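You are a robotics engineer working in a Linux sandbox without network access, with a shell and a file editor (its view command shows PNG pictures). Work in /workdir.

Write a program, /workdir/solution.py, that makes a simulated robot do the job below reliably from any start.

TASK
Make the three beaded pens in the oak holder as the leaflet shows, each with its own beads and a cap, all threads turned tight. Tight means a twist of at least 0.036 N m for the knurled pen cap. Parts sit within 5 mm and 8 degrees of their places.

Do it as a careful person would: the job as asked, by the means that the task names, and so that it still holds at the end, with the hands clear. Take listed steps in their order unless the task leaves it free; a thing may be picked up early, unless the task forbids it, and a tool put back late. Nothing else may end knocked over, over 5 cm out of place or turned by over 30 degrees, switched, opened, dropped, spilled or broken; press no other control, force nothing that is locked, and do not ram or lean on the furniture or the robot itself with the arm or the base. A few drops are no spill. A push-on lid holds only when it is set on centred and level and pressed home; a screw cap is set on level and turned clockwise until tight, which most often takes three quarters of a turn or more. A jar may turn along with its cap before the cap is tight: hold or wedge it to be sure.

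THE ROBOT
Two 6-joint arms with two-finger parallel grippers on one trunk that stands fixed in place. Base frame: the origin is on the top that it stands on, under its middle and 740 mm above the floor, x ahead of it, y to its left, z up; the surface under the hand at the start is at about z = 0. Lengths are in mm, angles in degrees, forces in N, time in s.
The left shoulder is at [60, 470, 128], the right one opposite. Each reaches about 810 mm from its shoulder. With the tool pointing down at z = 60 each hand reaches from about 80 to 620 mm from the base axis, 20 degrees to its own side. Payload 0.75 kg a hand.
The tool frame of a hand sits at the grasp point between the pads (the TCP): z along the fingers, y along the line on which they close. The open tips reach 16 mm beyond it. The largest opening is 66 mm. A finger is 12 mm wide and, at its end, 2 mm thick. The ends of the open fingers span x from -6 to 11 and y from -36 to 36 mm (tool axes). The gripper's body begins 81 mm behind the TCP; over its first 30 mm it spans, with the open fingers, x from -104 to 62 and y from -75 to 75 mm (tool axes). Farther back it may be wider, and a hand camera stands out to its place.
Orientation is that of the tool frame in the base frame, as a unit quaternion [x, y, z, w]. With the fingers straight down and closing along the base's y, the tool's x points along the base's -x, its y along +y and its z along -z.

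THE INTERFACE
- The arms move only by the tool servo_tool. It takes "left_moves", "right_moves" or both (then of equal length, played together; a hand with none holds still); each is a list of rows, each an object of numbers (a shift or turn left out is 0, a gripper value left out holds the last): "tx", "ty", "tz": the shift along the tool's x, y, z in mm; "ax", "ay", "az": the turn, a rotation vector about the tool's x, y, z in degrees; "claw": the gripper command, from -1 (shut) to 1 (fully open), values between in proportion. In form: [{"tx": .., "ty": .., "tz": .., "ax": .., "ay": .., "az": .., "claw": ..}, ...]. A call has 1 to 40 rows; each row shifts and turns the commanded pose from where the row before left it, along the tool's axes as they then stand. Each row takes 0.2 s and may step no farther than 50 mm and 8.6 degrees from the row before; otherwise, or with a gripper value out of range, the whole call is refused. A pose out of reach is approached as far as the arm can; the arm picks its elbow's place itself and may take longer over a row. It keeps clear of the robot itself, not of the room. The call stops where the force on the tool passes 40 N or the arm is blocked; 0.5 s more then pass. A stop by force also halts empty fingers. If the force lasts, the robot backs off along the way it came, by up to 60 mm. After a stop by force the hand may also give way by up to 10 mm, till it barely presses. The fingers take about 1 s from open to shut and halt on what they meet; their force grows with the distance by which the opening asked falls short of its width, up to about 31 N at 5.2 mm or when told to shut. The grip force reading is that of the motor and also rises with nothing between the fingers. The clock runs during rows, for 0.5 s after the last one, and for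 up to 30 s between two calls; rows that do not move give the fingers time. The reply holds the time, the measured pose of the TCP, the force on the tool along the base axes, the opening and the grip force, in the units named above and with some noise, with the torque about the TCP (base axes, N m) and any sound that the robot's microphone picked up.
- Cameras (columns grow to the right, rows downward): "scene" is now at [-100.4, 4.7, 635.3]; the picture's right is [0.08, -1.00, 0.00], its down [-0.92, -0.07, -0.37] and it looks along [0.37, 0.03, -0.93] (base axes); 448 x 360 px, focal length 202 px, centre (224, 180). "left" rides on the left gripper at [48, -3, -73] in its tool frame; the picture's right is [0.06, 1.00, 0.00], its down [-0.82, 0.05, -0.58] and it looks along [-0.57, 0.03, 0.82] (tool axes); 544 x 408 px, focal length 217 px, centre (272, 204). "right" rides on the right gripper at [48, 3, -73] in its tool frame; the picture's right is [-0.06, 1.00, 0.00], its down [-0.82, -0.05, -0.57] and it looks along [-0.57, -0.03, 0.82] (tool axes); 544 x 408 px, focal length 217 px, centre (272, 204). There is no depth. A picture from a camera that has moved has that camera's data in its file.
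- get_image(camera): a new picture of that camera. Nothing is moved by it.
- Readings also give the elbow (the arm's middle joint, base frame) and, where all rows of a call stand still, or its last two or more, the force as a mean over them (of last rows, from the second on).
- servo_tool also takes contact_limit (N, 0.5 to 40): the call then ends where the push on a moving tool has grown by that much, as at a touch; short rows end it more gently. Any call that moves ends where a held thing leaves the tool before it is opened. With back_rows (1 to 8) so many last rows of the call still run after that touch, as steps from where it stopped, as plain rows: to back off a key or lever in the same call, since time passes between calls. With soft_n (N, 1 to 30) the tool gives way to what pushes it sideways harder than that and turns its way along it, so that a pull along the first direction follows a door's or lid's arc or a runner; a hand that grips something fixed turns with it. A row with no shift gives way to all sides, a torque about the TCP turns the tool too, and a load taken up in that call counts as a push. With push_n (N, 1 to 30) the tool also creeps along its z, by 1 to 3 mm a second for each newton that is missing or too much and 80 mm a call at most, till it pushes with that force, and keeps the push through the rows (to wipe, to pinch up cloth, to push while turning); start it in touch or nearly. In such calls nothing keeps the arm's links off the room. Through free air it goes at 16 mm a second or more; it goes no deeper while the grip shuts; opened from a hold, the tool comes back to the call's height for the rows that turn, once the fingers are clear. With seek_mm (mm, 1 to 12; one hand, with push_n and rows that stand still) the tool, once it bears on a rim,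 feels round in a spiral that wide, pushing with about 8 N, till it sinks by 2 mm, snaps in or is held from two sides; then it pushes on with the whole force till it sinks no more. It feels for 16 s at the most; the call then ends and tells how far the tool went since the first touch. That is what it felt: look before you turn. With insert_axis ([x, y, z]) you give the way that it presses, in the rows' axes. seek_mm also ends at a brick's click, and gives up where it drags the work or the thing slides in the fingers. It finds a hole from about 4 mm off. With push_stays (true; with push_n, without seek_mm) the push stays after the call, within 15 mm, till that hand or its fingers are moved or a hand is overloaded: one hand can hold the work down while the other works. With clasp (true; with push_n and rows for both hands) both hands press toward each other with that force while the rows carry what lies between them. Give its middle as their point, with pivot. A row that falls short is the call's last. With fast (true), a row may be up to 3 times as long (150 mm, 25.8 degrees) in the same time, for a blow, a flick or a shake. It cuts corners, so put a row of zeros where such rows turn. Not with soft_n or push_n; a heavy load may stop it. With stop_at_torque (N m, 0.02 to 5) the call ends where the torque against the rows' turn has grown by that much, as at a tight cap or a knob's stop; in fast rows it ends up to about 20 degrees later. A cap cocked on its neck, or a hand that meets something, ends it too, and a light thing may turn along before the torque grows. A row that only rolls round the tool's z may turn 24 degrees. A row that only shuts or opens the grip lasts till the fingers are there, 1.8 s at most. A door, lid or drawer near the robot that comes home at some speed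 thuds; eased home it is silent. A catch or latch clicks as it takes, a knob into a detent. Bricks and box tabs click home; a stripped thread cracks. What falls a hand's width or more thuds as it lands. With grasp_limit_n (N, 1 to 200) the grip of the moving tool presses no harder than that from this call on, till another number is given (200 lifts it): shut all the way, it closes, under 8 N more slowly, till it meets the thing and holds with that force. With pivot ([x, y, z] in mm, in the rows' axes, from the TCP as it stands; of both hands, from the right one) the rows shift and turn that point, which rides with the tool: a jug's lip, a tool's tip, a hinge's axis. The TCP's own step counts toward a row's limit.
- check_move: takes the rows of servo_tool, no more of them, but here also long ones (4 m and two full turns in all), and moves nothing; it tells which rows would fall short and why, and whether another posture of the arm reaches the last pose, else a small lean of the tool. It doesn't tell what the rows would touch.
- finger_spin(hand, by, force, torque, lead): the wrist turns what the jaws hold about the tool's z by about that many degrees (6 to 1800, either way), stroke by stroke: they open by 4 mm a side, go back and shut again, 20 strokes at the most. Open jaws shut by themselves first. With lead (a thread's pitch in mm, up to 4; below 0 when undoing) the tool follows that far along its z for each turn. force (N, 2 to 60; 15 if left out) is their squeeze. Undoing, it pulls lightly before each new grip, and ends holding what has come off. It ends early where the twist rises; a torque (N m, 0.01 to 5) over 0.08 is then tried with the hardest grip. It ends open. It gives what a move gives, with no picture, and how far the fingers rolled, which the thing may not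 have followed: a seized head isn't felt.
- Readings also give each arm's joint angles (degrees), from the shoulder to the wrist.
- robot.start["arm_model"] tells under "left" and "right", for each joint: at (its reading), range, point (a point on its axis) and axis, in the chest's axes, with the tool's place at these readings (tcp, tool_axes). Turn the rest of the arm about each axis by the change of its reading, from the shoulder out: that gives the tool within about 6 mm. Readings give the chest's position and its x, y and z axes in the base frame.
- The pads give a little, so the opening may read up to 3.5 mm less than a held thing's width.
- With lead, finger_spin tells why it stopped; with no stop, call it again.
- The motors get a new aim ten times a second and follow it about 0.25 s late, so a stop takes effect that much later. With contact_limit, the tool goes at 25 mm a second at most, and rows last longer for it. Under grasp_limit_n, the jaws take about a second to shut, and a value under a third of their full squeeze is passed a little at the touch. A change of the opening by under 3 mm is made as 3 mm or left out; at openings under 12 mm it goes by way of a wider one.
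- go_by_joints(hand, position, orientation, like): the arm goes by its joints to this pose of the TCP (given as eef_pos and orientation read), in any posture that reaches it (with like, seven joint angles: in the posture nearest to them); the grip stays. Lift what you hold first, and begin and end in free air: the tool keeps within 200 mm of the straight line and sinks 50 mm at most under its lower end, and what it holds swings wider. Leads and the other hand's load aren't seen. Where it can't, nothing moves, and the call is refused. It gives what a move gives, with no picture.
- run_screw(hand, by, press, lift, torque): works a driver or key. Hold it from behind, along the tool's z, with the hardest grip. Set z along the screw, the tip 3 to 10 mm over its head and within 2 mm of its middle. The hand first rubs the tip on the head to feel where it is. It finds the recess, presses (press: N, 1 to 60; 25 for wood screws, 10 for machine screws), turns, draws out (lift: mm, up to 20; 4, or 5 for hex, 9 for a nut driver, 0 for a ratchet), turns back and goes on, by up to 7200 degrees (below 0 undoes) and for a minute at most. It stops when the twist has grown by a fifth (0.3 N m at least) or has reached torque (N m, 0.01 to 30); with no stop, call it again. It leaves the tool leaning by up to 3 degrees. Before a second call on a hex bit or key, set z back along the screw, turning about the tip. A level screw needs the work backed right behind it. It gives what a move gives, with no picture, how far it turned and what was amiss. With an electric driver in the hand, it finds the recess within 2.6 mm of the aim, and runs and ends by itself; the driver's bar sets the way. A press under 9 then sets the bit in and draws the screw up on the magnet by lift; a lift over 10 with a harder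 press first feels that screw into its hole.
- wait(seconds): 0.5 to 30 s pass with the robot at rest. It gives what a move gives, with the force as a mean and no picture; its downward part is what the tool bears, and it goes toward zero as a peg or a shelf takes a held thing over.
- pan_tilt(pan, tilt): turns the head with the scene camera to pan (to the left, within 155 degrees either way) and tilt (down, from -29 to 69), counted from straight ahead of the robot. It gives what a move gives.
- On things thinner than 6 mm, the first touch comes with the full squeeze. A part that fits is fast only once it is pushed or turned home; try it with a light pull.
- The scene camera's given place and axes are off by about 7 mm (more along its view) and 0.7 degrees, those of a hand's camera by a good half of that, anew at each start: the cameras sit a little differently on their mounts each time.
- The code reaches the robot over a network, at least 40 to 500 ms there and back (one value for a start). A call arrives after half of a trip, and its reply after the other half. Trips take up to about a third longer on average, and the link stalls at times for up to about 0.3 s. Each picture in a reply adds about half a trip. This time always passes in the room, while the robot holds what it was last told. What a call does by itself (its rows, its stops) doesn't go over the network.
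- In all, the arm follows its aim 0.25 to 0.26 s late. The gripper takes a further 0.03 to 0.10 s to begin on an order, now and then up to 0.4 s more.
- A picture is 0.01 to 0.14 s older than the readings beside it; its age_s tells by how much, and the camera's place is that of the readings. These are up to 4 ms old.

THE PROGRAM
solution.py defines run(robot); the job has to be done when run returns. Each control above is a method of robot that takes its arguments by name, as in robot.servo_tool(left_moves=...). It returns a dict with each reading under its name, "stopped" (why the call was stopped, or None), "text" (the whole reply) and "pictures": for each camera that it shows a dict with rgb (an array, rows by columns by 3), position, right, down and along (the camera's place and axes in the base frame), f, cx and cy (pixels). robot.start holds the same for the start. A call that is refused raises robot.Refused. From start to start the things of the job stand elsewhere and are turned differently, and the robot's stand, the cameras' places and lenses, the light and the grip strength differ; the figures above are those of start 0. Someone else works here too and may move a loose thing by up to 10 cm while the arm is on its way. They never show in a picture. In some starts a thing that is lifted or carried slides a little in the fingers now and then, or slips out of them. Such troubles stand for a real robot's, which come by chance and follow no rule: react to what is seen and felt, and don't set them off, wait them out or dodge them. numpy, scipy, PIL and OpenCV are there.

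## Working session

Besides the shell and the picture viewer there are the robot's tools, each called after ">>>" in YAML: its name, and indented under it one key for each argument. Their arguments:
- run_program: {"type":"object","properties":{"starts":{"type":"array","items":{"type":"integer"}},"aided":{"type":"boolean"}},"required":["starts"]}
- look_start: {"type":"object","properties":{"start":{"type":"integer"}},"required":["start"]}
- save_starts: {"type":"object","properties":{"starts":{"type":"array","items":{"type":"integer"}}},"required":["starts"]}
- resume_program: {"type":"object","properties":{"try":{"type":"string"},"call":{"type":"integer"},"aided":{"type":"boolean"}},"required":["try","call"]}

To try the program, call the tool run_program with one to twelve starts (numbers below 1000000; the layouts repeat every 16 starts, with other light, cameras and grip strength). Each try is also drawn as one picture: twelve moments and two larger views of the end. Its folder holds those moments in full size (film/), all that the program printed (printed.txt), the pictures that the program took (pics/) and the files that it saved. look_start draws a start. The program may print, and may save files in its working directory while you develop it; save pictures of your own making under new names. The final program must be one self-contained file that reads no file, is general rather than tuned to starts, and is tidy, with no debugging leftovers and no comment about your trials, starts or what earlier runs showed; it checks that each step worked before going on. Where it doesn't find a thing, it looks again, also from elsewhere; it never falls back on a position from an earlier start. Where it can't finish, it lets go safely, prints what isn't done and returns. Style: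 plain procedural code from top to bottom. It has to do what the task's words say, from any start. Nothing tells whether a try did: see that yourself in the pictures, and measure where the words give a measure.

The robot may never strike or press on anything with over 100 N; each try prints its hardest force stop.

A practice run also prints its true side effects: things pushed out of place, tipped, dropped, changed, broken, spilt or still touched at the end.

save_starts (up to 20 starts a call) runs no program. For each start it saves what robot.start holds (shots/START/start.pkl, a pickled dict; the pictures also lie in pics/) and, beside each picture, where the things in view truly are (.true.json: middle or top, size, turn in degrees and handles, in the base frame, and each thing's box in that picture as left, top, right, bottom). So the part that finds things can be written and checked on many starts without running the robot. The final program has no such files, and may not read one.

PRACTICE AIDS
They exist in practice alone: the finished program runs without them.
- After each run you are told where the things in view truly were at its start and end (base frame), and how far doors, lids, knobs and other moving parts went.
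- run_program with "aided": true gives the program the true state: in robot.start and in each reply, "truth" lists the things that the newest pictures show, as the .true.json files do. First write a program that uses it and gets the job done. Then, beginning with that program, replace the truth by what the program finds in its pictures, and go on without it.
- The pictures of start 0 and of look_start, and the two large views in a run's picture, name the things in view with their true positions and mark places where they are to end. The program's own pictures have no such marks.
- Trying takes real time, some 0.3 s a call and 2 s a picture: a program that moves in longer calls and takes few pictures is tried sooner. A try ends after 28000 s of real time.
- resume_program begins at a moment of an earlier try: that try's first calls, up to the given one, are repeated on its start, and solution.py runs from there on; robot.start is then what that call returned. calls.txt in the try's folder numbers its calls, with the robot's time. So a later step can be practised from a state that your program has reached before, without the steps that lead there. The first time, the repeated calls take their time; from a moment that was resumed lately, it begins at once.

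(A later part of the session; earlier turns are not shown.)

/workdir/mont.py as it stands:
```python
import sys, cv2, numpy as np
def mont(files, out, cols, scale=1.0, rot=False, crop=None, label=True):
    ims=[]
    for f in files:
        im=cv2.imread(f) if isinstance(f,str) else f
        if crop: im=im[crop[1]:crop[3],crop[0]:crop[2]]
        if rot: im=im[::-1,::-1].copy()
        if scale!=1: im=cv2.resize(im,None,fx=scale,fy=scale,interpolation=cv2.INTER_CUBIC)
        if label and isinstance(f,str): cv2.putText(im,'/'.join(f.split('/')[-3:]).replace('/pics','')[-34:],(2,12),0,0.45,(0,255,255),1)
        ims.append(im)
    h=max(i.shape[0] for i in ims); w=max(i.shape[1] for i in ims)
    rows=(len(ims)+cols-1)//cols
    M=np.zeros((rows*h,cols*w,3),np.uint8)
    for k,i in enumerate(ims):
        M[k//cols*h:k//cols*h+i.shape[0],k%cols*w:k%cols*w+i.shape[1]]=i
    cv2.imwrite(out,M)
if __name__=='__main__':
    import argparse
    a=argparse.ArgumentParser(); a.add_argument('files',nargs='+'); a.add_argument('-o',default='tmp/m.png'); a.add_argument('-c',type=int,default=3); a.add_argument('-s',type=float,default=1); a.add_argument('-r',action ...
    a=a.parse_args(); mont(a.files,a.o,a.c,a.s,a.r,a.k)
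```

View /workdir/tmp/a.png

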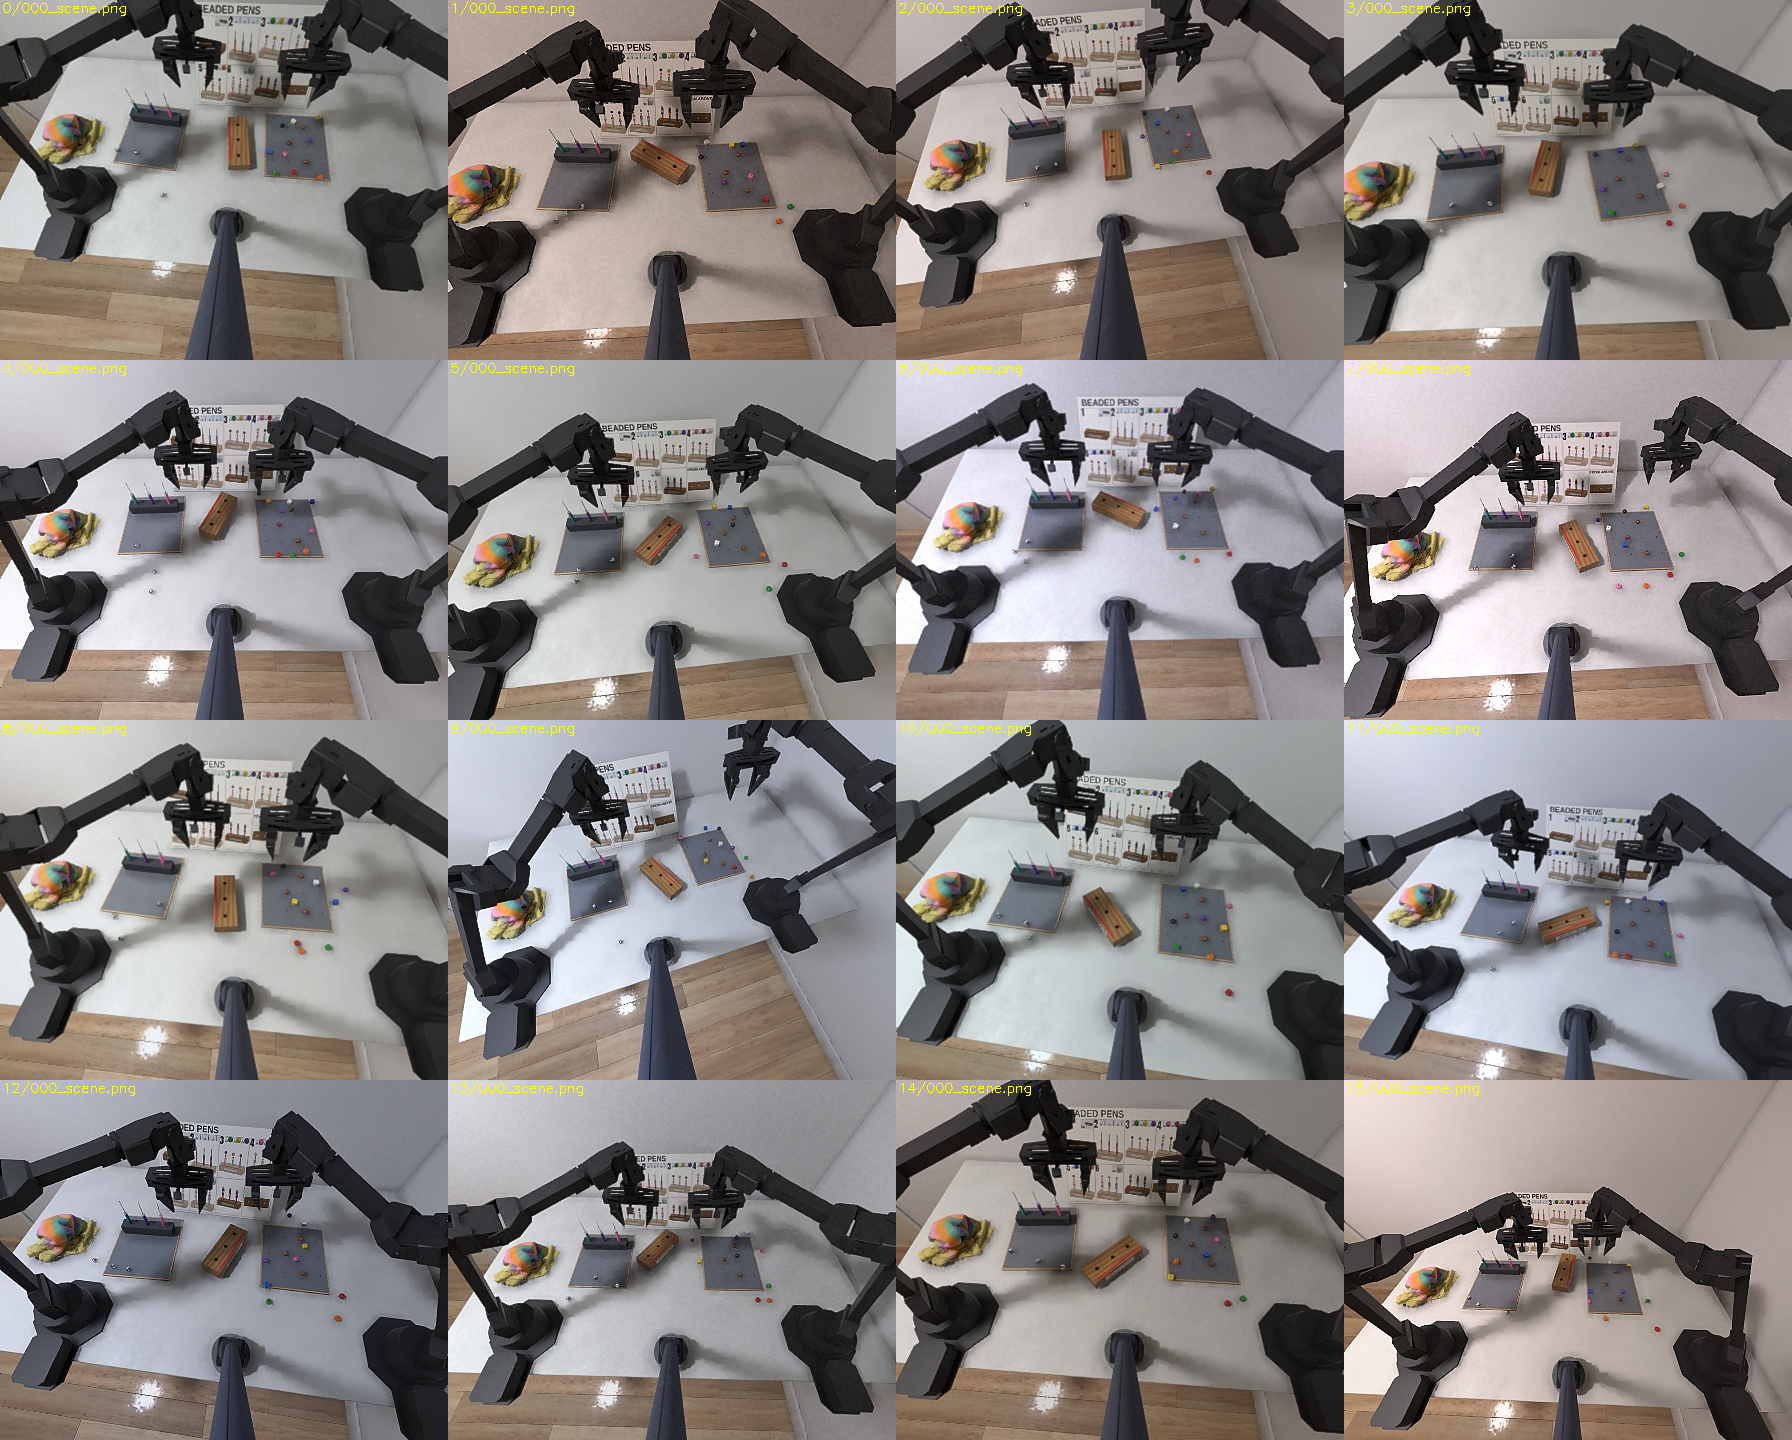

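View /workdir/tmp/b.png

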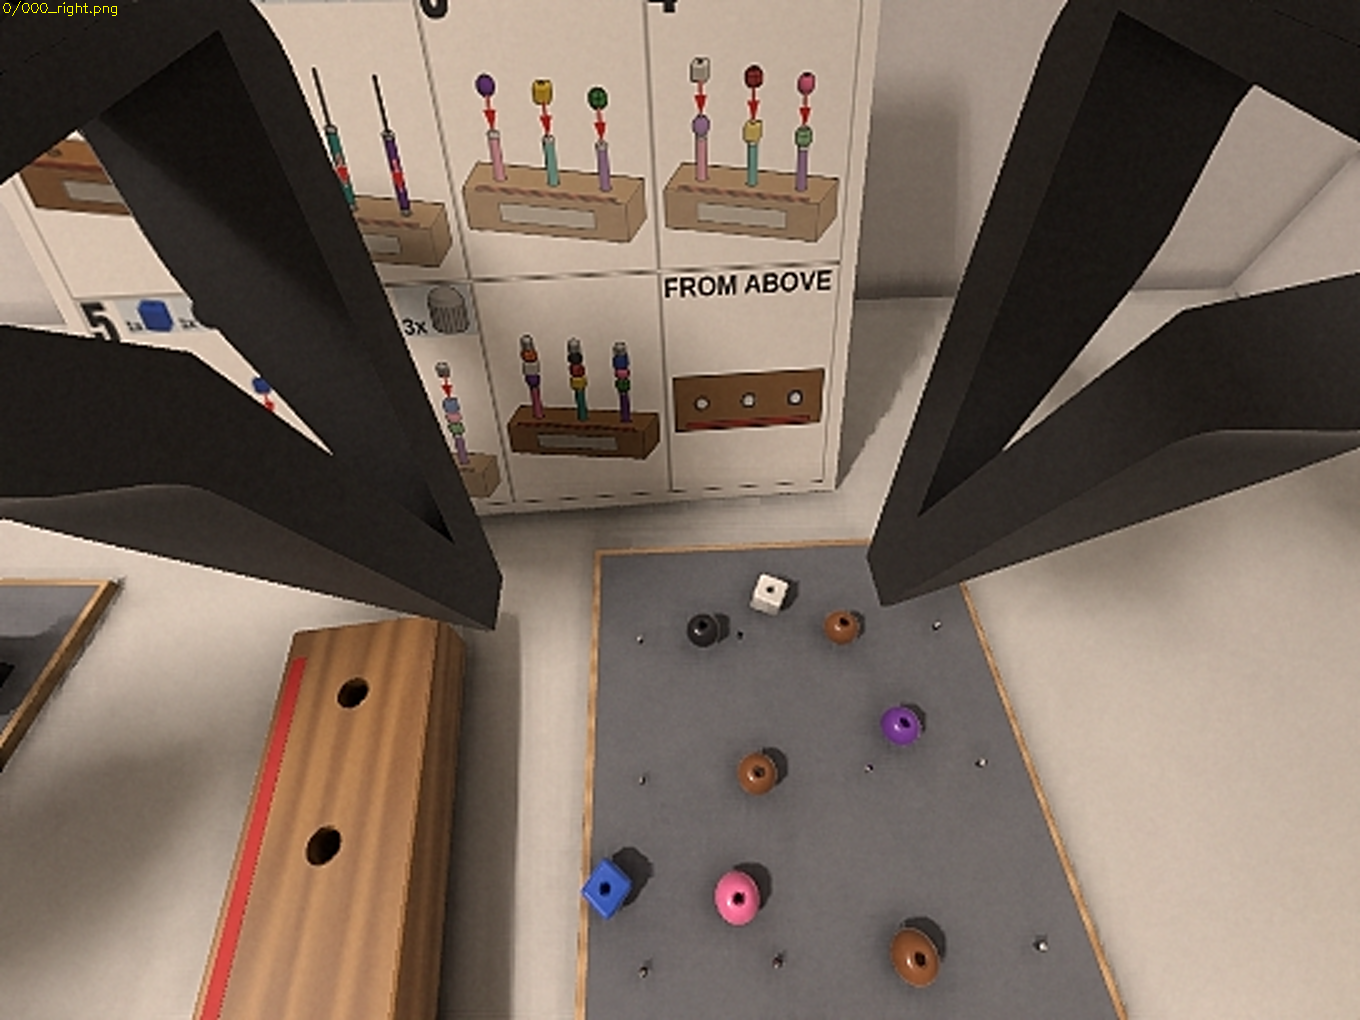

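```bash
cd /workdir; python3 mont.py $(for i in 0 1 2 3 4 5 6 7 8 9 10 11 12 13 14 15; do echo shots/$i/pics/000_right.png; done) -r -c 4 -o tmp/a.png;  python3 mont.py $(for i in 0 1 2 3 4 5 6 7 8 9 10 11 12 13 14 15; do echo shots/$i/pics/000_left.png; done) -r -c 4 -o tmp/b.png
python3 - <<'EOF'
import json
for s in range(16):
    T={}
    for c in ['scene','left','right']:
        for t in json.load(open(f'shots/{s}/pics/000_{c}.true.json'))['things']:
            T[(t['name'],tuple(t['centre']))]=t
    for k,t in T.items():
        if t['tilt'] or 'cap' in t['name'] or 'leaf' in t['name']: print(s,{a:b for a,b in t.items() if a!='box'})
EOF
```

```text
1 {'name': 'knurled pen cap', 'centre': [197.0, 250.0, 16.0], 'size': [14.0, 14.0, 16.0], 'yaw': -50.0, 'tilt': 0, 'foot_top_z': [8.0, 24.0]}
1 {'name': 'knurled pen cap', 'centre': [177.0, 298.0, 7.0], 'size': [14.0, 14.0, 16.0], 'yaw': -83.0, 'tilt': 90, 'foot_top_z': [-3.0, 17.0]}
2 {'name': 'knurled pen cap', 'centre': [254.0, 242.0, 16.0], 'size': [14.0, 14.0, 16.0], 'yaw': 16.0, 'tilt': 0, 'foot_top_z': [8.0, 24.0]}
2 {'name': 'knurled pen cap', 'centre': [258.0, 178.0, 16.0], 'size': [14.0, 14.0, 16.0], 'yaw': -34.0, 'tilt': 0, 'foot_top_z': [8.0, 24.0]}
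3 {'name': 'red faceted bead', 'centre': [130.0, -317.0, 8.0], 'size': [20.0, 17.0, 16.0], 'yaw': -24.0, 'tilt': 180, 'foot_top_z': [0.0, 16.0]}
3 {'name': 'knurled pen cap', 'centre': [121.0, 339.0, 7.0], 'size': [14.0, 14.0, 16.0], 'yaw': 96.0, 'tilt': 90, 'foot_top_z': [-1.0, 15.0]}
4 {'name': 'black round bead', 'centre': [505.0, -141.0, 8.0], 'size': [18.0, 18.0, 16.0], 'yaw': 76.0, 'tilt': 180, 'foot_top_z': [0.0, 16.0]}
4 {'name': 'knurled pen cap', 'centre': [255.0, 305.0, 16.0], 'size': [14.0, 14.0, 16.0], 'yaw': 176.0, 'tilt': 0, 'foot_top_z': [8.0, 24.0]}
4 {'name': 'beaded pen leaflet', 'centre': [618.0, 4.0, 133.0], 'size': [420.0, 193.0, 265.0], 'yaw': -89.0, 'tilt': 0, 'foot_top_z': [0.0, 265.0]}
5 {'name': 'yellow cube bead', 'centre': [483.0, -247.0, 8.0], 'size': [16.0, 16.0, 16.0], 'yaw': 152.0, 'tilt': 90, 'foot_top_z': [0.0, 16.0]}
5 {'name': 'pink round bead', 'centre': [261.0, -132.0, 8.0], 'size': [18.0, 18.0, 16.0], 'yaw': -12.0, 'tilt': 180, 'foot_top_z': [0.0, 16.0]}
5 {'name': 'knurled pen cap', 'centre': [269.0, 157.0, 16.0], 'size': [14.0, 14.0, 16.0], 'yaw': -144.0, 'tilt': 0, 'foot_top_z': [8.0, 24.0]}
5 {'name': 'knurled pen cap', 'centre': [244.0, 265.0, 16.0], 'size': [14.0, 14.0, 16.0], 'yaw': -156.0, 'tilt': 0, 'foot_top_z': [8.0, 24.0]}
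6 {'name': 'red faceted bead', 'centre': [194.0, -384.0, 9.0], 'size': [20.0, 17.0, 16.0], 'yaw': -85.0, 'tilt': 90, 'foot_top_z': [0.0, 17.0]}
6 {'name': 'knurled pen cap', 'centre': [246.0, 306.0, 16.0], 'size': [14.0, 14.0, 16.0], 'yaw': 118.0, 'tilt': 0, 'foot_top_z': [8.0, 24.0]}
6 {'name': 'knurled pen cap', 'centre': [211.0, 348.0, 8.0], 'size': [14.0, 14.0, 16.0], 'yaw': 74.0, 'tilt': 0, 'foot_top_z': [0.0, 16.0]}
6 {'name': 'beaded pen leaflet', 'centre': [603.0, -83.0, 133.0], 'size': [420.0, 193.0, 265.0], 'yaw': -89.0, 'tilt': 0, 'foot_top_z': [0.0, 265.0]}
7 {'name': 'yellow cube bead', 'centre': [495.0, -361.0, 8.0], 'size': [16.0, 16.0, 16.0], 'yaw': 74.0, 'tilt': 90, 'foot_top_z': [0.0, 16.0]}
7 {'name': 'red faceted bead', 'centre': [192.0, -367.0, 9.0], 'size': [20.0, 17.0, 16.0], 'yaw': -92.0, 'tilt': 90, 'foot_top_z': [0.0, 17.0]}
7 {'name': 'knurled pen cap', 'centre': [241.0, 156.0, 16.0], 'size': [14.0, 14.0, 16.0], 'yaw': -106.0, 'tilt': 0, 'foot_top_z': [8.0, 24.0]}
7 {'name': 'knurled pen cap', 'centre': [282.0, 164.0, 16.0], 'size': [14.0, 14.0, 16.0], 'yaw': -141.0, 'tilt': 0, 'foot_top_z': [8.0, 24.0]}
7 {'name': 'knurled pen cap', 'centre': [241.0, 281.0, 16.0], 'size': [14.0, 14.0, 16.0], 'yaw': 69.0, 'tilt': 0, 'foot_top_z': [8.0, 24.0]}
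8 {'name': 'purple round bead', 'centre': [374.0, -353.0, 9.0], 'size': [18.0, 18.0, 16.0], 'yaw': -143.0, 'tilt': 140, 'foot_top_z': [-4.0, 22.0]}
8 {'name': 'red faceted bead', 'centre': [169.0, -176.0, 9.0], 'size': [20.0, 17.0, 16.0], 'yaw': 89.0, 'tilt': 90, 'foot_top_z': [0.0, 17.0]}
8 {'name': 'blue cube bead', 'centre': [322.0, -312.0, 8.0], 'size': [16.0, 16.0, 16.0], 'yaw': -90.0, 'tilt': 90, 'foot_top_z': [0.0, 16.0]}
8 {'name': 'knurled pen cap', 'centre': [263.0, 260.0, 16.0], 'size': [14.0, 14.0, 16.0], 'yaw': 10.0, 'tilt': 0, 'foot_top_z': [8.0, 24.0]}
9 {'name': 'blue cube bead', 'centre': [499.0, -368.0, 8.0], 'size': [16.0, 16.0, 16.0], 'yaw': -101.0, 'tilt': 90, 'foot_top_z': [0.0, 16.0]}
10 {'name': 'knurled pen cap', 'centre': [215.0, 435.0, 16.0], 'size': [14.0, 14.0, 16.0], 'yaw': -147.0, 'tilt': 0, 'foot_top_z': [8.0, 24.0]}
11 {'name': 'pink round bead', 'centre': [328.0, -316.0, 8.0], 'size': [18.0, 18.0, 16.0], 'yaw': 127.0, 'tilt': 180, 'foot_top_z': [0.0, 16.0]}
11 {'name': 'knurled pen cap', 'centre': [284.0, 266.0, 16.0], 'size': [14.0, 14.0, 16.0], 'yaw': -121.0, 'tilt': 0, 'foot_top_z': [8.0, 24.0]}
12 {'name': 'white cube bead', 'centre': [494.0, -224.0, 8.0], 'size': [16.0, 16.0, 16.0], 'yaw': 92.0, 'tilt': 90, 'foot_top_z': [0.0, 16.0]}
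12 {'name': 'knurled pen cap', 'centre': [217.0, 356.0, 16.0], 'size': [14.0, 14.0, 16.0], 'yaw': -130.0, 'tilt': 0, 'foot_top_z': [8.0, 24.0]}
12 {'name': 'knurled pen cap', 'centre': [221.0, 409.0, 16.0], 'size': [14.0, 14.0, 16.0], 'yaw': -56.0, 'tilt': 0, 'foot_top_z': [8.0, 24.0]}
13 {'name': 'purple round bead', 'centre': [448.0, -83.0, 9.0], 'size': [18.0, 18.0, 16.0], 'yaw': 18.0, 'tilt': 120, 'foot_top_z': [-5.0, 24.0]}
13 {'name': 'yellow cube bead', 'centre': [338.0, -107.0, 8.0], 'size': [16.0, 16.0, 16.0], 'yaw': -7.0, 'tilt': 90, 'foot_top_z': [0.0, 16.0]}
13 {'name': 'pink round bead', 'centre': [397.0, -375.0, 8.0], 'size': [18.0, 18.0, 16.0], 'yaw': -81.0, 'tilt': 180, 'foot_top_z': [0.0, 16.0]}
13 {'name': 'knurled pen cap', 'centre': [250.0, 290.0, 16.0], 'size': [14.0, 14.0, 16.0], 'yaw': -71.0, 'tilt': 0, 'foot_top_z': [8.0, 24.0]}
13 {'name': 'beaded pen leaflet', 'centre': [612.0, 29.0, 133.0], 'size': [420.0, 193.0, 265.0], 'yaw': -87.0, 'tilt': 0, 'foot_top_z': [0.0, 265.0]}
14 {'name': 'knurled pen cap', 'centre': [247.0, 287.0, 16.0], 'size': [14.0, 14.0, 16.0], 'yaw': -180.0, 'tilt': 0, 'foot_top_z': [8.0, 24.0]}
14 {'name': 'knurled pen cap', 'centre': [231.0, 204.0, 16.0], 'size': [14.0, 14.0, 16.0], 'yaw': 35.0, 'tilt': 0, 'foot_top_z': [8.0, 24.0]}
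14 {'name': 'knurled pen cap', 'centre': [279.0, 384.0, 16.0], 'size': [14.0, 14.0, 16.0], 'yaw': -169.0, 'tilt': 0, 'foot_top_z': [8.0, 24.0]}
15 {'name': 'black round bead', 'centre': [506.0, -93.0, 8.0], 'size': [18.0, 18.0, 16.0], 'yaw': 80.0, 'tilt': 180, 'foot_top_z': [0.0, 16.0]}
15 {'name': 'knurled pen cap', 'centre': [230.0, 375.0, 16.0], 'size': [14.0, 14.0, 16.0], 'yaw': -52.0, 'tilt': 0, 'foot_top_z': [8.0, 24.0]}
15 {'name': 'knurled pen cap', 'centre': [259.0, 423.0, 16.0], 'size': [14.0, 14.0, 16.0], 'yaw': 116.0, 'tilt': 0, 'foot_top_z': [8.0, 24.0]}
```

View /workdir/tmp/a.png

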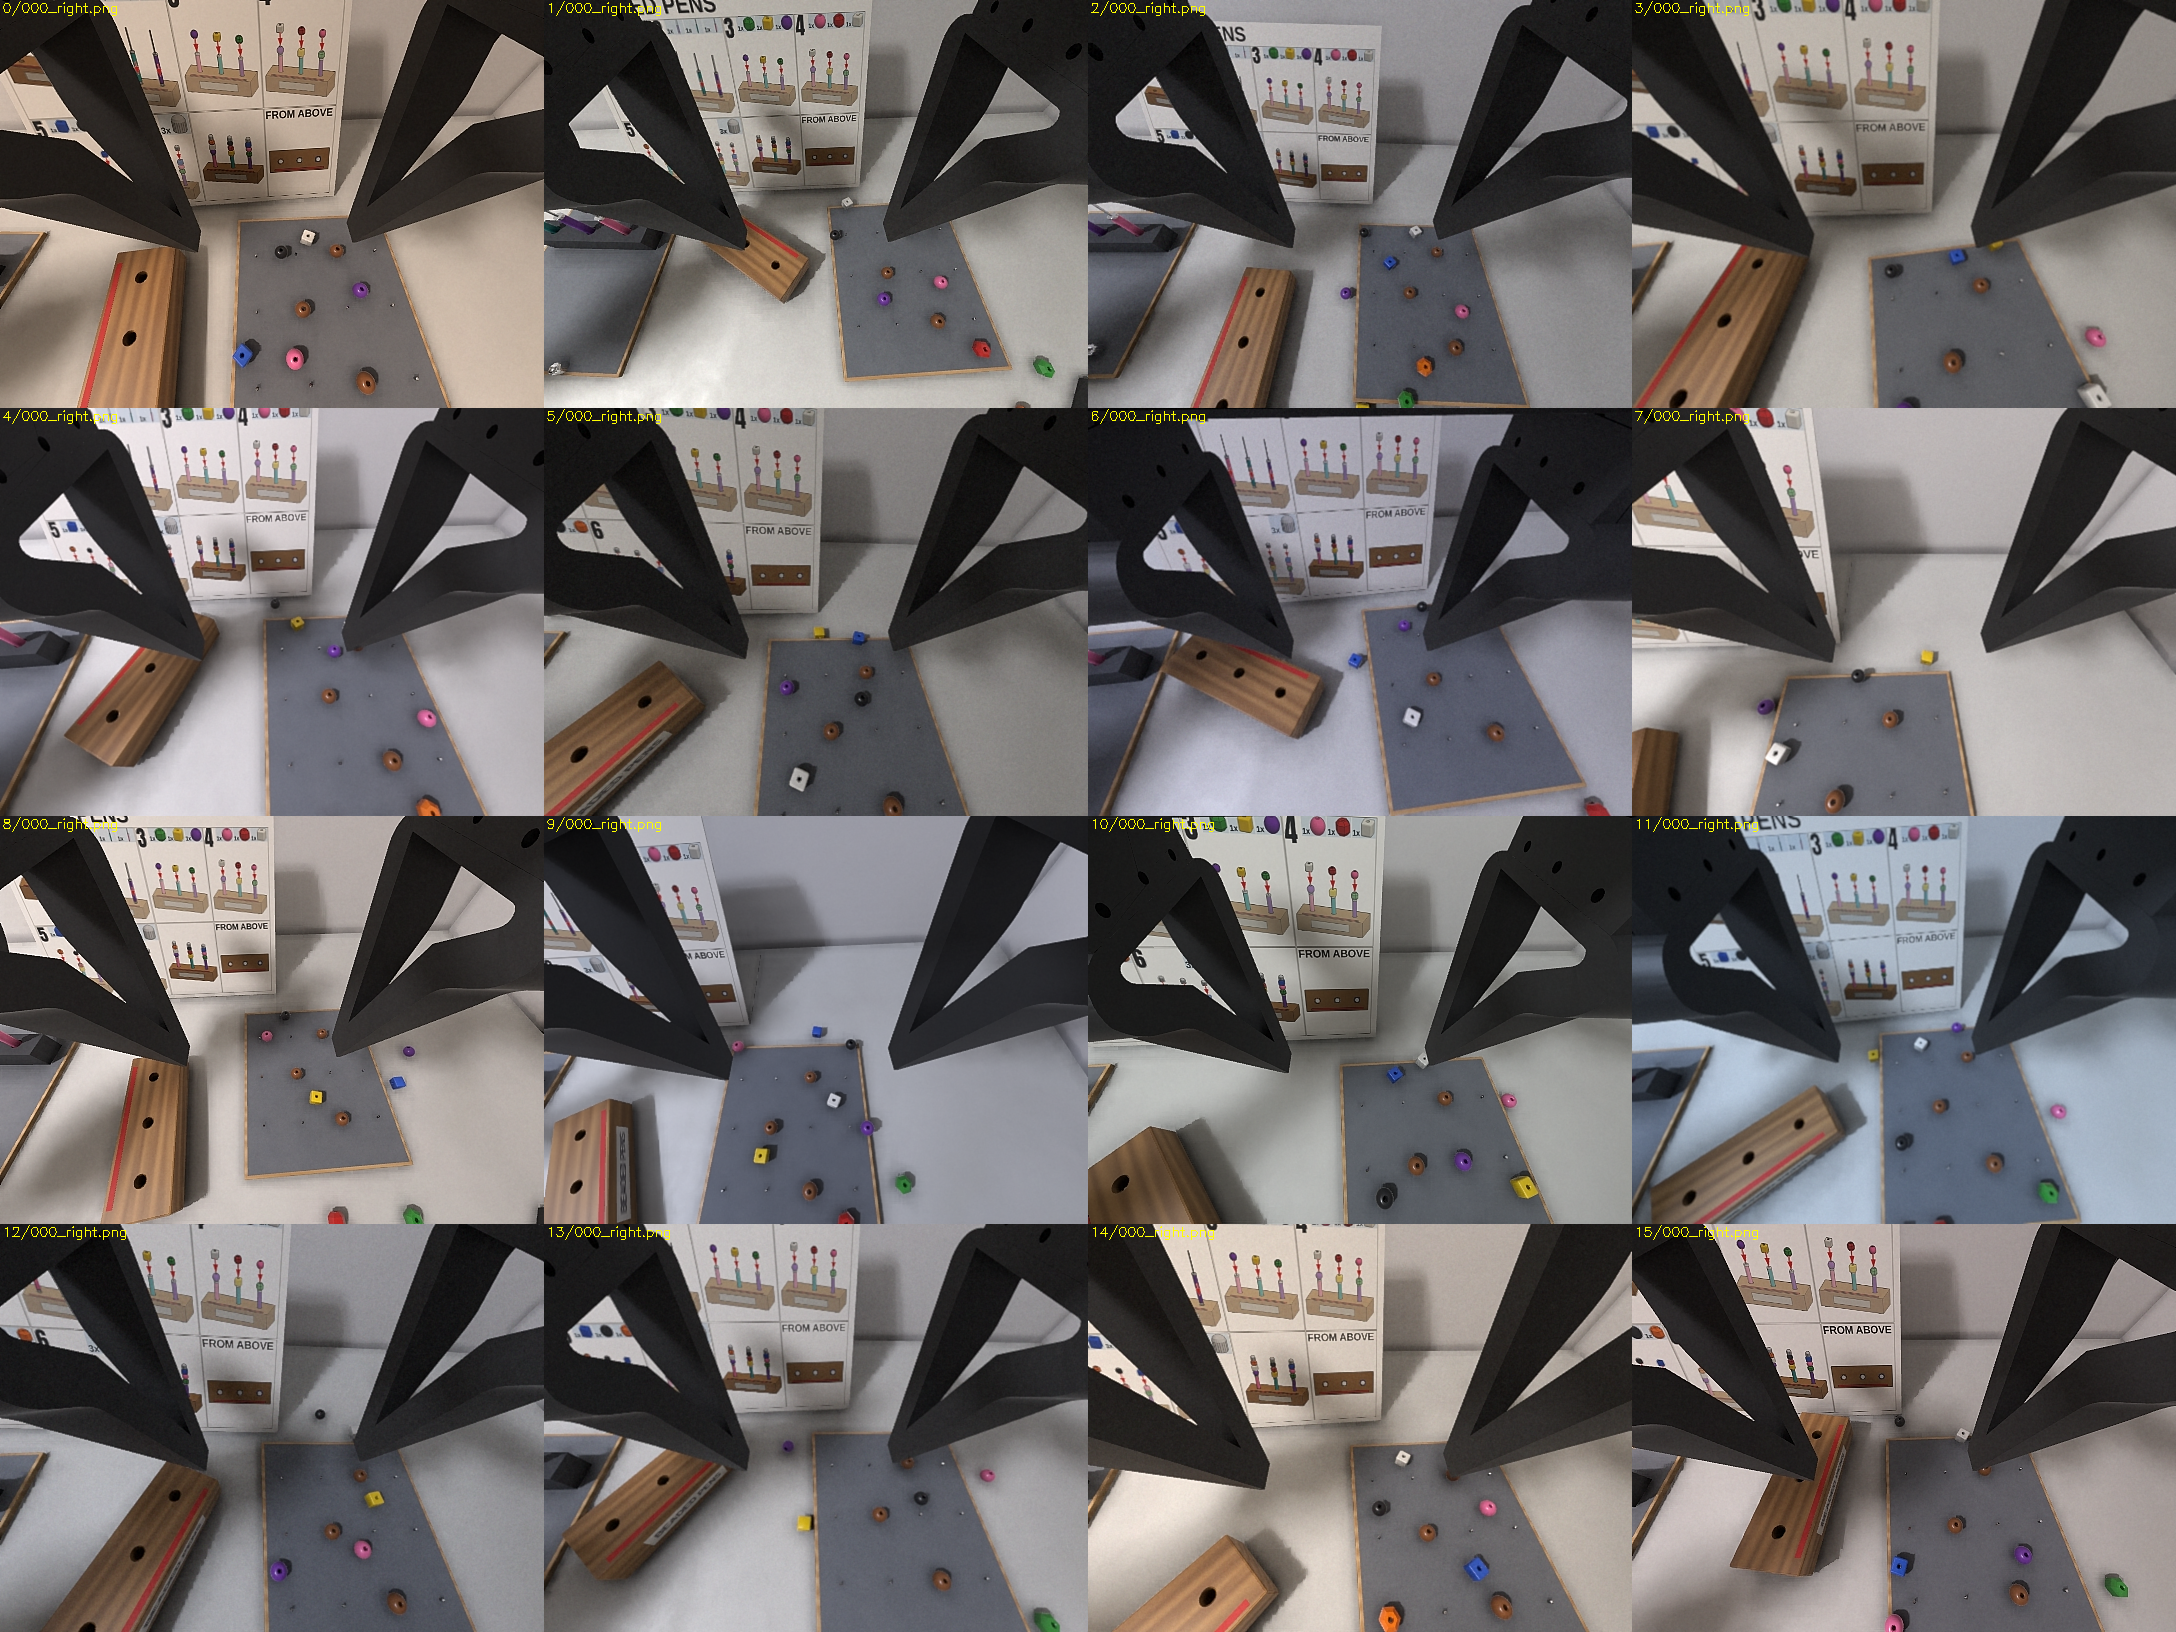

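```bash
cd /workdir; cat > lib0.py <<'EOF'
import numpy as np, cv2, pickle, time
from scipy.spatial.transform import Rotation as Rot
np.set_printoptions(precision=2, suppress=True, linewidth=200)
S = {}
def Rz(a): return Rot.from_euler('z', a, degrees=True).as_matrix()
def Ry(a): return Rot.from_euler('y', a, degrees=True).as_matrix()
def Rx(a): return Rot.from_euler('x', a, degrees=True).as_matrix()
DOWN = np.diag([-1., 1, -1])
def ori(yaw=0, pitch=0, roll=0):
    # pitch>0: fingers lean forward (along heading yaw)
    return Rz(yaw) @ Ry(-pitch) @ DOWN @ Rz(roll)
def pose(h):
    r = S['r']
    return np.array(r[h + '_eef_pos'], float), Rot.from_quat(r[h + '_orientation']).as_matrix()
def init(robot):
    S['robot'] = robot; S['r'] = robot.start
    S['cmd'] = {h: pose(h) for h in ('left', 'right')}
def rows_to(h, p, R, step=30, astep=7, claw=None, n=None, frm=None):
    p0, R0 = frm or S['cmd'][h]
    rv = Rot.from_matrix(R0.T @ R).as_rotvec(degrees=True)
    n = n or max(1, int(np.ceil(max(np.linalg.norm(p - p0) / step, np.linalg.norm(rv) / astep))))
    rows = []
    for i in range(n):
        Ri = R0 @ Rot.from_rotvec(rv * i / n, degrees=True).as_matrix()
        d = Ri.T @ (p - p0) / n
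        row = dict(tx=d[0], ty=d[1], tz=d[2], ax=rv[0] / n, ay=rv[1] / n, az=rv[2] / n)
        row = {k: float(v) for k, v in row.items()}
        if claw is not None: row['claw'] = claw
        rows.append(row)
    return rows
def move(h, p, R=None, claw=None, step=30, astep=7, hold=0, **kw):
    p = np.array(p, float)
    if R is None: R = S['cmd'][h][1]
    rows = rows_to(h, p, R, step, astep, claw) + [{'tx': 0.0}] * hold
    r = S['robot'].servo_tool(**{h + '_moves': rows}, **kw)
    S['r'] = r; S['cmd'][h] = (p, R)
    q, Q = pose(h)
    print(h, 'to', p, 'err', q - p, 'rot', Rot.from_matrix(Q @ R.T).as_rotvec(degrees=True), 'F', r[h + '_ft_force'], 'op', r[h + '_opening'], 't', r['time_s'], 'stop', r['stopped'], 'pics', list(r.get('pictures', {})))
    return r
def pic(c):
    r = S['robot'].get_image(camera=c)
    return r
EOF
cat lib0.py > solution.py; cat >> solution.py <<'EOF'
def run(robot):
    init(robot)
    r = move('left', [300, 250, 260], ori(0))
    print(r['text']); print(r.keys())
    r = move('right', [380, 0, 200], ori(0, 45))
    r = pic('right'); print(r['text']); print(r.keys())
    r = move('right', [440, 90, 170], ori(0, 50))
    r = pic('right')
    r = move('right', [440, -90, 170], ori(0, 50))
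    r = pic('right')
    r = move('right', [300, -220, 250], ori(0, 0))
    r = move('left', [300, 285, 130], ori(0, 10))
    r = pic('left')
    r = move('left', [200, 285, 100], ori(0, 0))
    r = pic('left')
    r = move('left', [300, 350, 260], ori(0))
    r = move('right', [284, -17, 100], ori(0, -20))
    r = pic('right')
    r = move('right', [264, -127, 40], ori(0, 0))
    r = pic('right')
    r = move('right', [264, -127, 200], ori(0, 0))
    print(robot.pan_tilt(pan=0, tilt=55)['text'])
    r = pic('scene')
    print(robot.wait(seconds=1)['text'])
EOF
```

```text
(no output)
```

>>> run_program:
  starts: [0]
  aided: true

```text
start 0: the program ran to its end; ended at 33 s after 21 calls; force stops 0; side effects: none; picture: runs/003_start0/film.png
truly, at the start (base frame, mm): oak pen holder middle [284.0, -17.0, 23.0], turned -175.0 degrees; pink pen blank middle [363.0, 225.0, 82.0], turned -94.0 degrees; purple round bead middle [323.0, -270.0, 16.0], turned 143.0 degrees; white cube bead middle [396.0, -215.0, 16.0], turned -116.0 degrees; orange faceted bead middle [182.0, -293.0, 16.0], turned 152.0 degrees; teal pen blank middle [370.0, 345.0, 82.0], turned -94.0 degrees; yellow cube bead middle [422.0, -310.0, 16.0], turned -155.0 degrees; black round bead middle [377.0, -176.0, 16.0], turned -142.0 degrees; purple pen blank middle [367.0, 285.0, 82.0], turned -94.0 degrees; pink round bead middle [258.0, -182.0, 16.0], turned 67.0 degrees; blue cube bead middle [264.0, -127.0, 16.0], turned 49.0 degrees; brown round bead middle [305.0, -196.0, 16.0], turned -90.0 degrees; bead board middle [305.0, -224.0, 7.0], turned -90.0 degrees; brown round bead middle [375.0, -252.0, 16.0], turned -90.0 degrees; brown round bead middle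 [235.0, -251.0, 16.0], turned -90.0 degrees; pen blank board middle [307.0, 289.0, 23.0], turned -94.0 degrees
truly, at the end (base frame, mm): oak pen holder middle [284.0, -17.0, 23.0], turned -175.0 degrees; pink pen blank middle [363.0, 225.0, 82.0], turned -94.0 degrees; white cube bead middle [396.0, -215.0, 16.0], turned -116.0 degrees; orange faceted bead middle [182.0, -293.0, 16.0], turned 152.0 degrees; teal pen blank middle [370.0, 345.0, 82.0], turned -94.0 degrees; yellow cube bead middle [422.0, -310.0, 16.0], turned -155.0 degrees; red faceted bead middle [194.0, -210.0, 16.0], turned -154.0 degrees; black round bead middle [377.0, -176.0, 16.0], turned -142.0 degrees; purple pen blank middle [367.0, 285.0, 82.0], turned -94.0 degrees; green faceted bead middle [182.0, -150.0, 16.0], turned 147.0 degrees; pink round bead middle [258.0, -182.0, 16.0], turned 67.0 degrees; blue cube bead middle [264.0, -127.0, 16.0], turned 49.0 degrees; knurled pen cap middle [228.0, 398.0, 16.0], turned -172.0 degrees; knurled pen cap middle [223.0, 330.0, 16.0], turned 172.0 degrees; brown round bead middle [305.0, -196.0, 16.0], turned -90.0 degrees; brown round bead middle [235.0, -251.0, 16.0], turned -90.0 degrees
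-90. 170.] err [-17.8 -21.8   3.1] rot [-0.56  1.95  0.12] F [5.2, 9.5, -0.4] op 66.0 t 9.3 stop None pics []
right to [ 300. -220.  250.] err [-15.5 -24.3   6.8] rot [-0.34  1.72  0.11] F [0.2, 0.8, -4.3] op 66.0 t 12.6 stop None pics []
left to [300. 285. 130.] err [-0.5 -2.4  0.4] rot [-0.2   0.36 -0.36] F [4.2, -6.7, 0.5] op 66.0 t 14.6 stop None pics []
left to [200. 285. 100.] err [ 2.9 -1.3 -0.2] rot [-0.34 -0.57  0.23] F [4.9, -5.3, -0.2] op 66.0 t 16.9 stop None pics []
left to [300. 350. 260.] err [-4.6  1.7 -2.1] rot [-0.34 -0.11  0.23] F [-5.5, 1.9, -4.1] op 66.0 t 19.9 stop None pics []
right to [284. -17. 100.] err [-17.5 -28.1  13.3] rot [-0.09  0.87  0.13] F [-6.3, -10.9, -2.6] op 66.0 t 22.7 stop None pics []
right to [ 264. -127.   40.] err [-17.7 -23.7  11.1] rot [-0.23  1.6  -0.34] F [5.8, 6.3, -1.3] op 66.0 t 25.3 stop None pics []
right to [ 264. -127.  200.] err [-17.3 -24.8   5.4] rot [-0.8   1.72  0.11] F [-0.4, 0.8, -3.6] op 66.0 t 28.3 stop None pics []
time_s: 29.9
left_eef_pos: [296.5, 351.5, 259.3]
left_orientation: [-0.002, 1.0, -0.004, 0.001]
left_ft_force: [-3.9, 0.8, -2.1]
left_torque: [0.03, -0.09, 0.09]
left_opening: 66.0
left_grip_force: 0.1
left_joint angles: [26.3, -17.9, 0.0, 102.7, 0.4, 94.9, 26.5]
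left_elbow: [28.2, 485.9, 431.8]
right_eef_pos: [247.1, -151.7, 206.2]
right_orientation: [-0.001, 1.0, -0.007, -0.014]
right_ft_force: [0.2, -0.3, -4.3]
right_torque: [0.1, 0.0, 0.01]
right_opening: 66.0
right_grip_force: 0.0
right_joint angles: [59.0, 3.0, 0.0, 90.6, 1.1, 88.0, 58.8]
right_elbow: [98.9, -406.0, 425.0]
chest position: [-0.1, 0.1, 128.0]
chest axes: [[1.0, 0.0, 0.0], [0.0, 1.0, 0.0], [0.0, 0.0, 1.0]]
head pan, tilt: [0.0, 54.9]
time_s: 32.4
left_eef_pos: [296.6, 351.5, 259.4]
left_orientation: [-0.002, 1.0, -0.004, 0.002]
left_ft_force: [-3.6, 0.4, -2.0]
left_mean force: [-3.42, 0.6, -2.21]
left_torque: [0.03, -0.05, 0.06]
left_opening: 66.0
left_grip_force: 0.1
left_joint angles: [26.3, -17.9, 0.0, 102.6, 0.4, 94.9, 26.5]
left_elbow: [28.2, 485.9, 431.8]
right_eef_pos: [247.2, -151.6, 207.0]
right_orientation: [-0.001, 1.0, -0.006, -0.014]
right_ft_force: [-1.2, 0.7, -3.9]
right_mean force: [-0.22, 0.52, -3.91]
right_torque: [0.13, -0.01, 0.03]
right_opening: 66.0
right_grip_force: 0.0
right_joint angles: [59.0, 2.9, 0.0, 90.5, 1.0, 88.0, 58.8]
right_elbow: [98.9, -406.0, 425.0]
chest position: [-0.1, 0.1, 128.0]
chest axes: [[1.0, 0.0, 0.0], [0.0, 1.0, 0.0], [0.0, 0.0, 1.0]]
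head pan, tilt: [0.0, 54.9]
```

```bash
cd /workdir; ls -R runs/003_start0 | head -70; head -80 runs/003_start0/printed.txt | cut -c1-260 | grep -v '^left_\|^right_\|^chest'; cat runs/003_start0/calls.txt | cut -c1-200
```

```text
runs/003_start0:
calls.txt
film
film.png
pics
printed.txt
solution.py

runs/003_start0/film:
00_0s.png
01_6s.png
02_6s.png
03_13s.png
04_13s.png
05_20s.png
06_20s.png
07_25s.png
08_25s.png
09_30s.png
10_30s.png
11_33s.png

runs/003_start0/pics:
000_left.json
000_left.png
000_right.json
000_right.png
000_scene.json
000_scene.png
003_right.json
003_right.png
006_right.json
006_right.png
008_right.json
008_right.png
012_left.json
012_left.png
014_left.json
014_left.png
018_right.json
018_right.png
021_right.json
021_right.png
024_scene.json
024_scene.png
left to [300. 250. 260.] err [ 1.1 -3.1 -1.5] rot [-0.11  0.23  0.23] F [5.7, -5.8, 4.5] op 66.0 t 1.8 stop None pics []
time_s: 1.8
left joints allow a turn about the tool's z of: [210.0, -130.0]
head pan, tilt: [4.6, 68.1]
dict_keys(['stopped', 'text', 'time_s', 'left_eef_pos', 'left_orientation', 'left_ft_force', 'left_torque', 'left_opening', 'left_grip_force', 'left_joint angles', 'left_elbow', 'right_eef_pos', 'right_orientation', 'right_ft_force', 'right_torque', 'right_ope
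right to [380.   0. 200.] err [-1.7 -2.6 -0.8] rot [-0.57  0.59 -0.11] F [-3.3, -11.6, -1.8] op 66.0 t 4.1 stop None pics []
taken
dict_keys(['stopped', 'text', 'taken', 'truth', 'pictures'])
right to [440.  90. 170.] err [-21.6 -23.3   7.4] rot [-0.55  1.59  0.37] F [-5.5, -12.7, -1.9] op 66.0 t 6.3 stop None pics []
right to [440. -90. 170.] err [-17.8 -21.8   3.1] rot [-0.56  1.95  0.12] F [5.2, 9.5, -0.4] op 66.0 t 9.3 stop None pics []
right to [ 300. -220.  250.] err [-15.5 -24.3   6.8] rot [-0.34  1.72  0.11] F [0.2, 0.8, -4.3] op 66.0 t 12.6 stop None pics []
left to [300. 285. 130.] err [-0.5 -2.4  0.4] rot [-0.2   0.36 -0.36] F [4.2, -6.7, 0.5] op 66.0 t 14.6 stop None pics []
left to [200. 285. 100.] err [ 2.9 -1.3 -0.2] rot [-0.34 -0.57  0.23] F [4.9, -5.3, -0.2] op 66.0 t 16.9 stop None pics []
left to [300. 350. 260.] err [-4.6  1.7 -2.1] rot [-0.34 -0.11  0.23] F [-5.5, 1.9, -4.1] op 66.0 t 19.9 stop None pics []
right to [284. -17. 100.] err [-17.5 -28.1  13.3] rot [-0.09  0.87  0.13] F [-6.3, -10.9, -2.6] op 66.0 t 22.7 stop None pics []
right to [ 264. -127.   40.] err [-17.7 -23.7  11.1] rot [-0.23  1.6  -0.34] F [5.8, 6.3, -1.3] op 66.0 t 25.3 stop None pics []
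right to [ 264. -127.  200.] err [-17.3 -24.8   5.4] rot [-0.8   1.72  0.11] F [-0.4, 0.8, -3.6] op 66.0 t 28.3 stop None pics []
time_s: 29.9
head pan, tilt: [0.0, 54.9]
time_s: 32.4
head pan, tilt: [0.0, 54.9]
1 1.8 s servo_tool
2 4.1 s servo_tool
3 4.5 s get_image
4 6.3 s servo_tool
5 6.8 s get_image
6 9.3 s servo_tool
7 9.7 s get_image
8 12.6 s servo_tool
9 14.6 s servo_tool
10 15.0 s get_image
11 16.9 s servo_tool
12 17.4 s get_image
13 19.9 s servo_tool
14 22.7 s servo_tool
15 23.2 s get_image
16 25.3 s servo_tool
17 25.7 s get_image
18 28.3 s servo_tool
19 29.9 s pan_tilt
20 30.3 s get_image
21 32.4 s wait
```

```bash
cd /workdir; P=runs/003_start0/pics; python3 mont.py $P/003_right.png $P/006_right.png $P/008_right.png $P/024_scene.png -r -c 2 -s 2 -o tmp/a.png; python3 mont.py $P/012_left.png $P/014_left.png $P/018_right.png $P/021_right.png -r -c 2 -s 2 -o tmp/b.png
```

```text
(no output)
```

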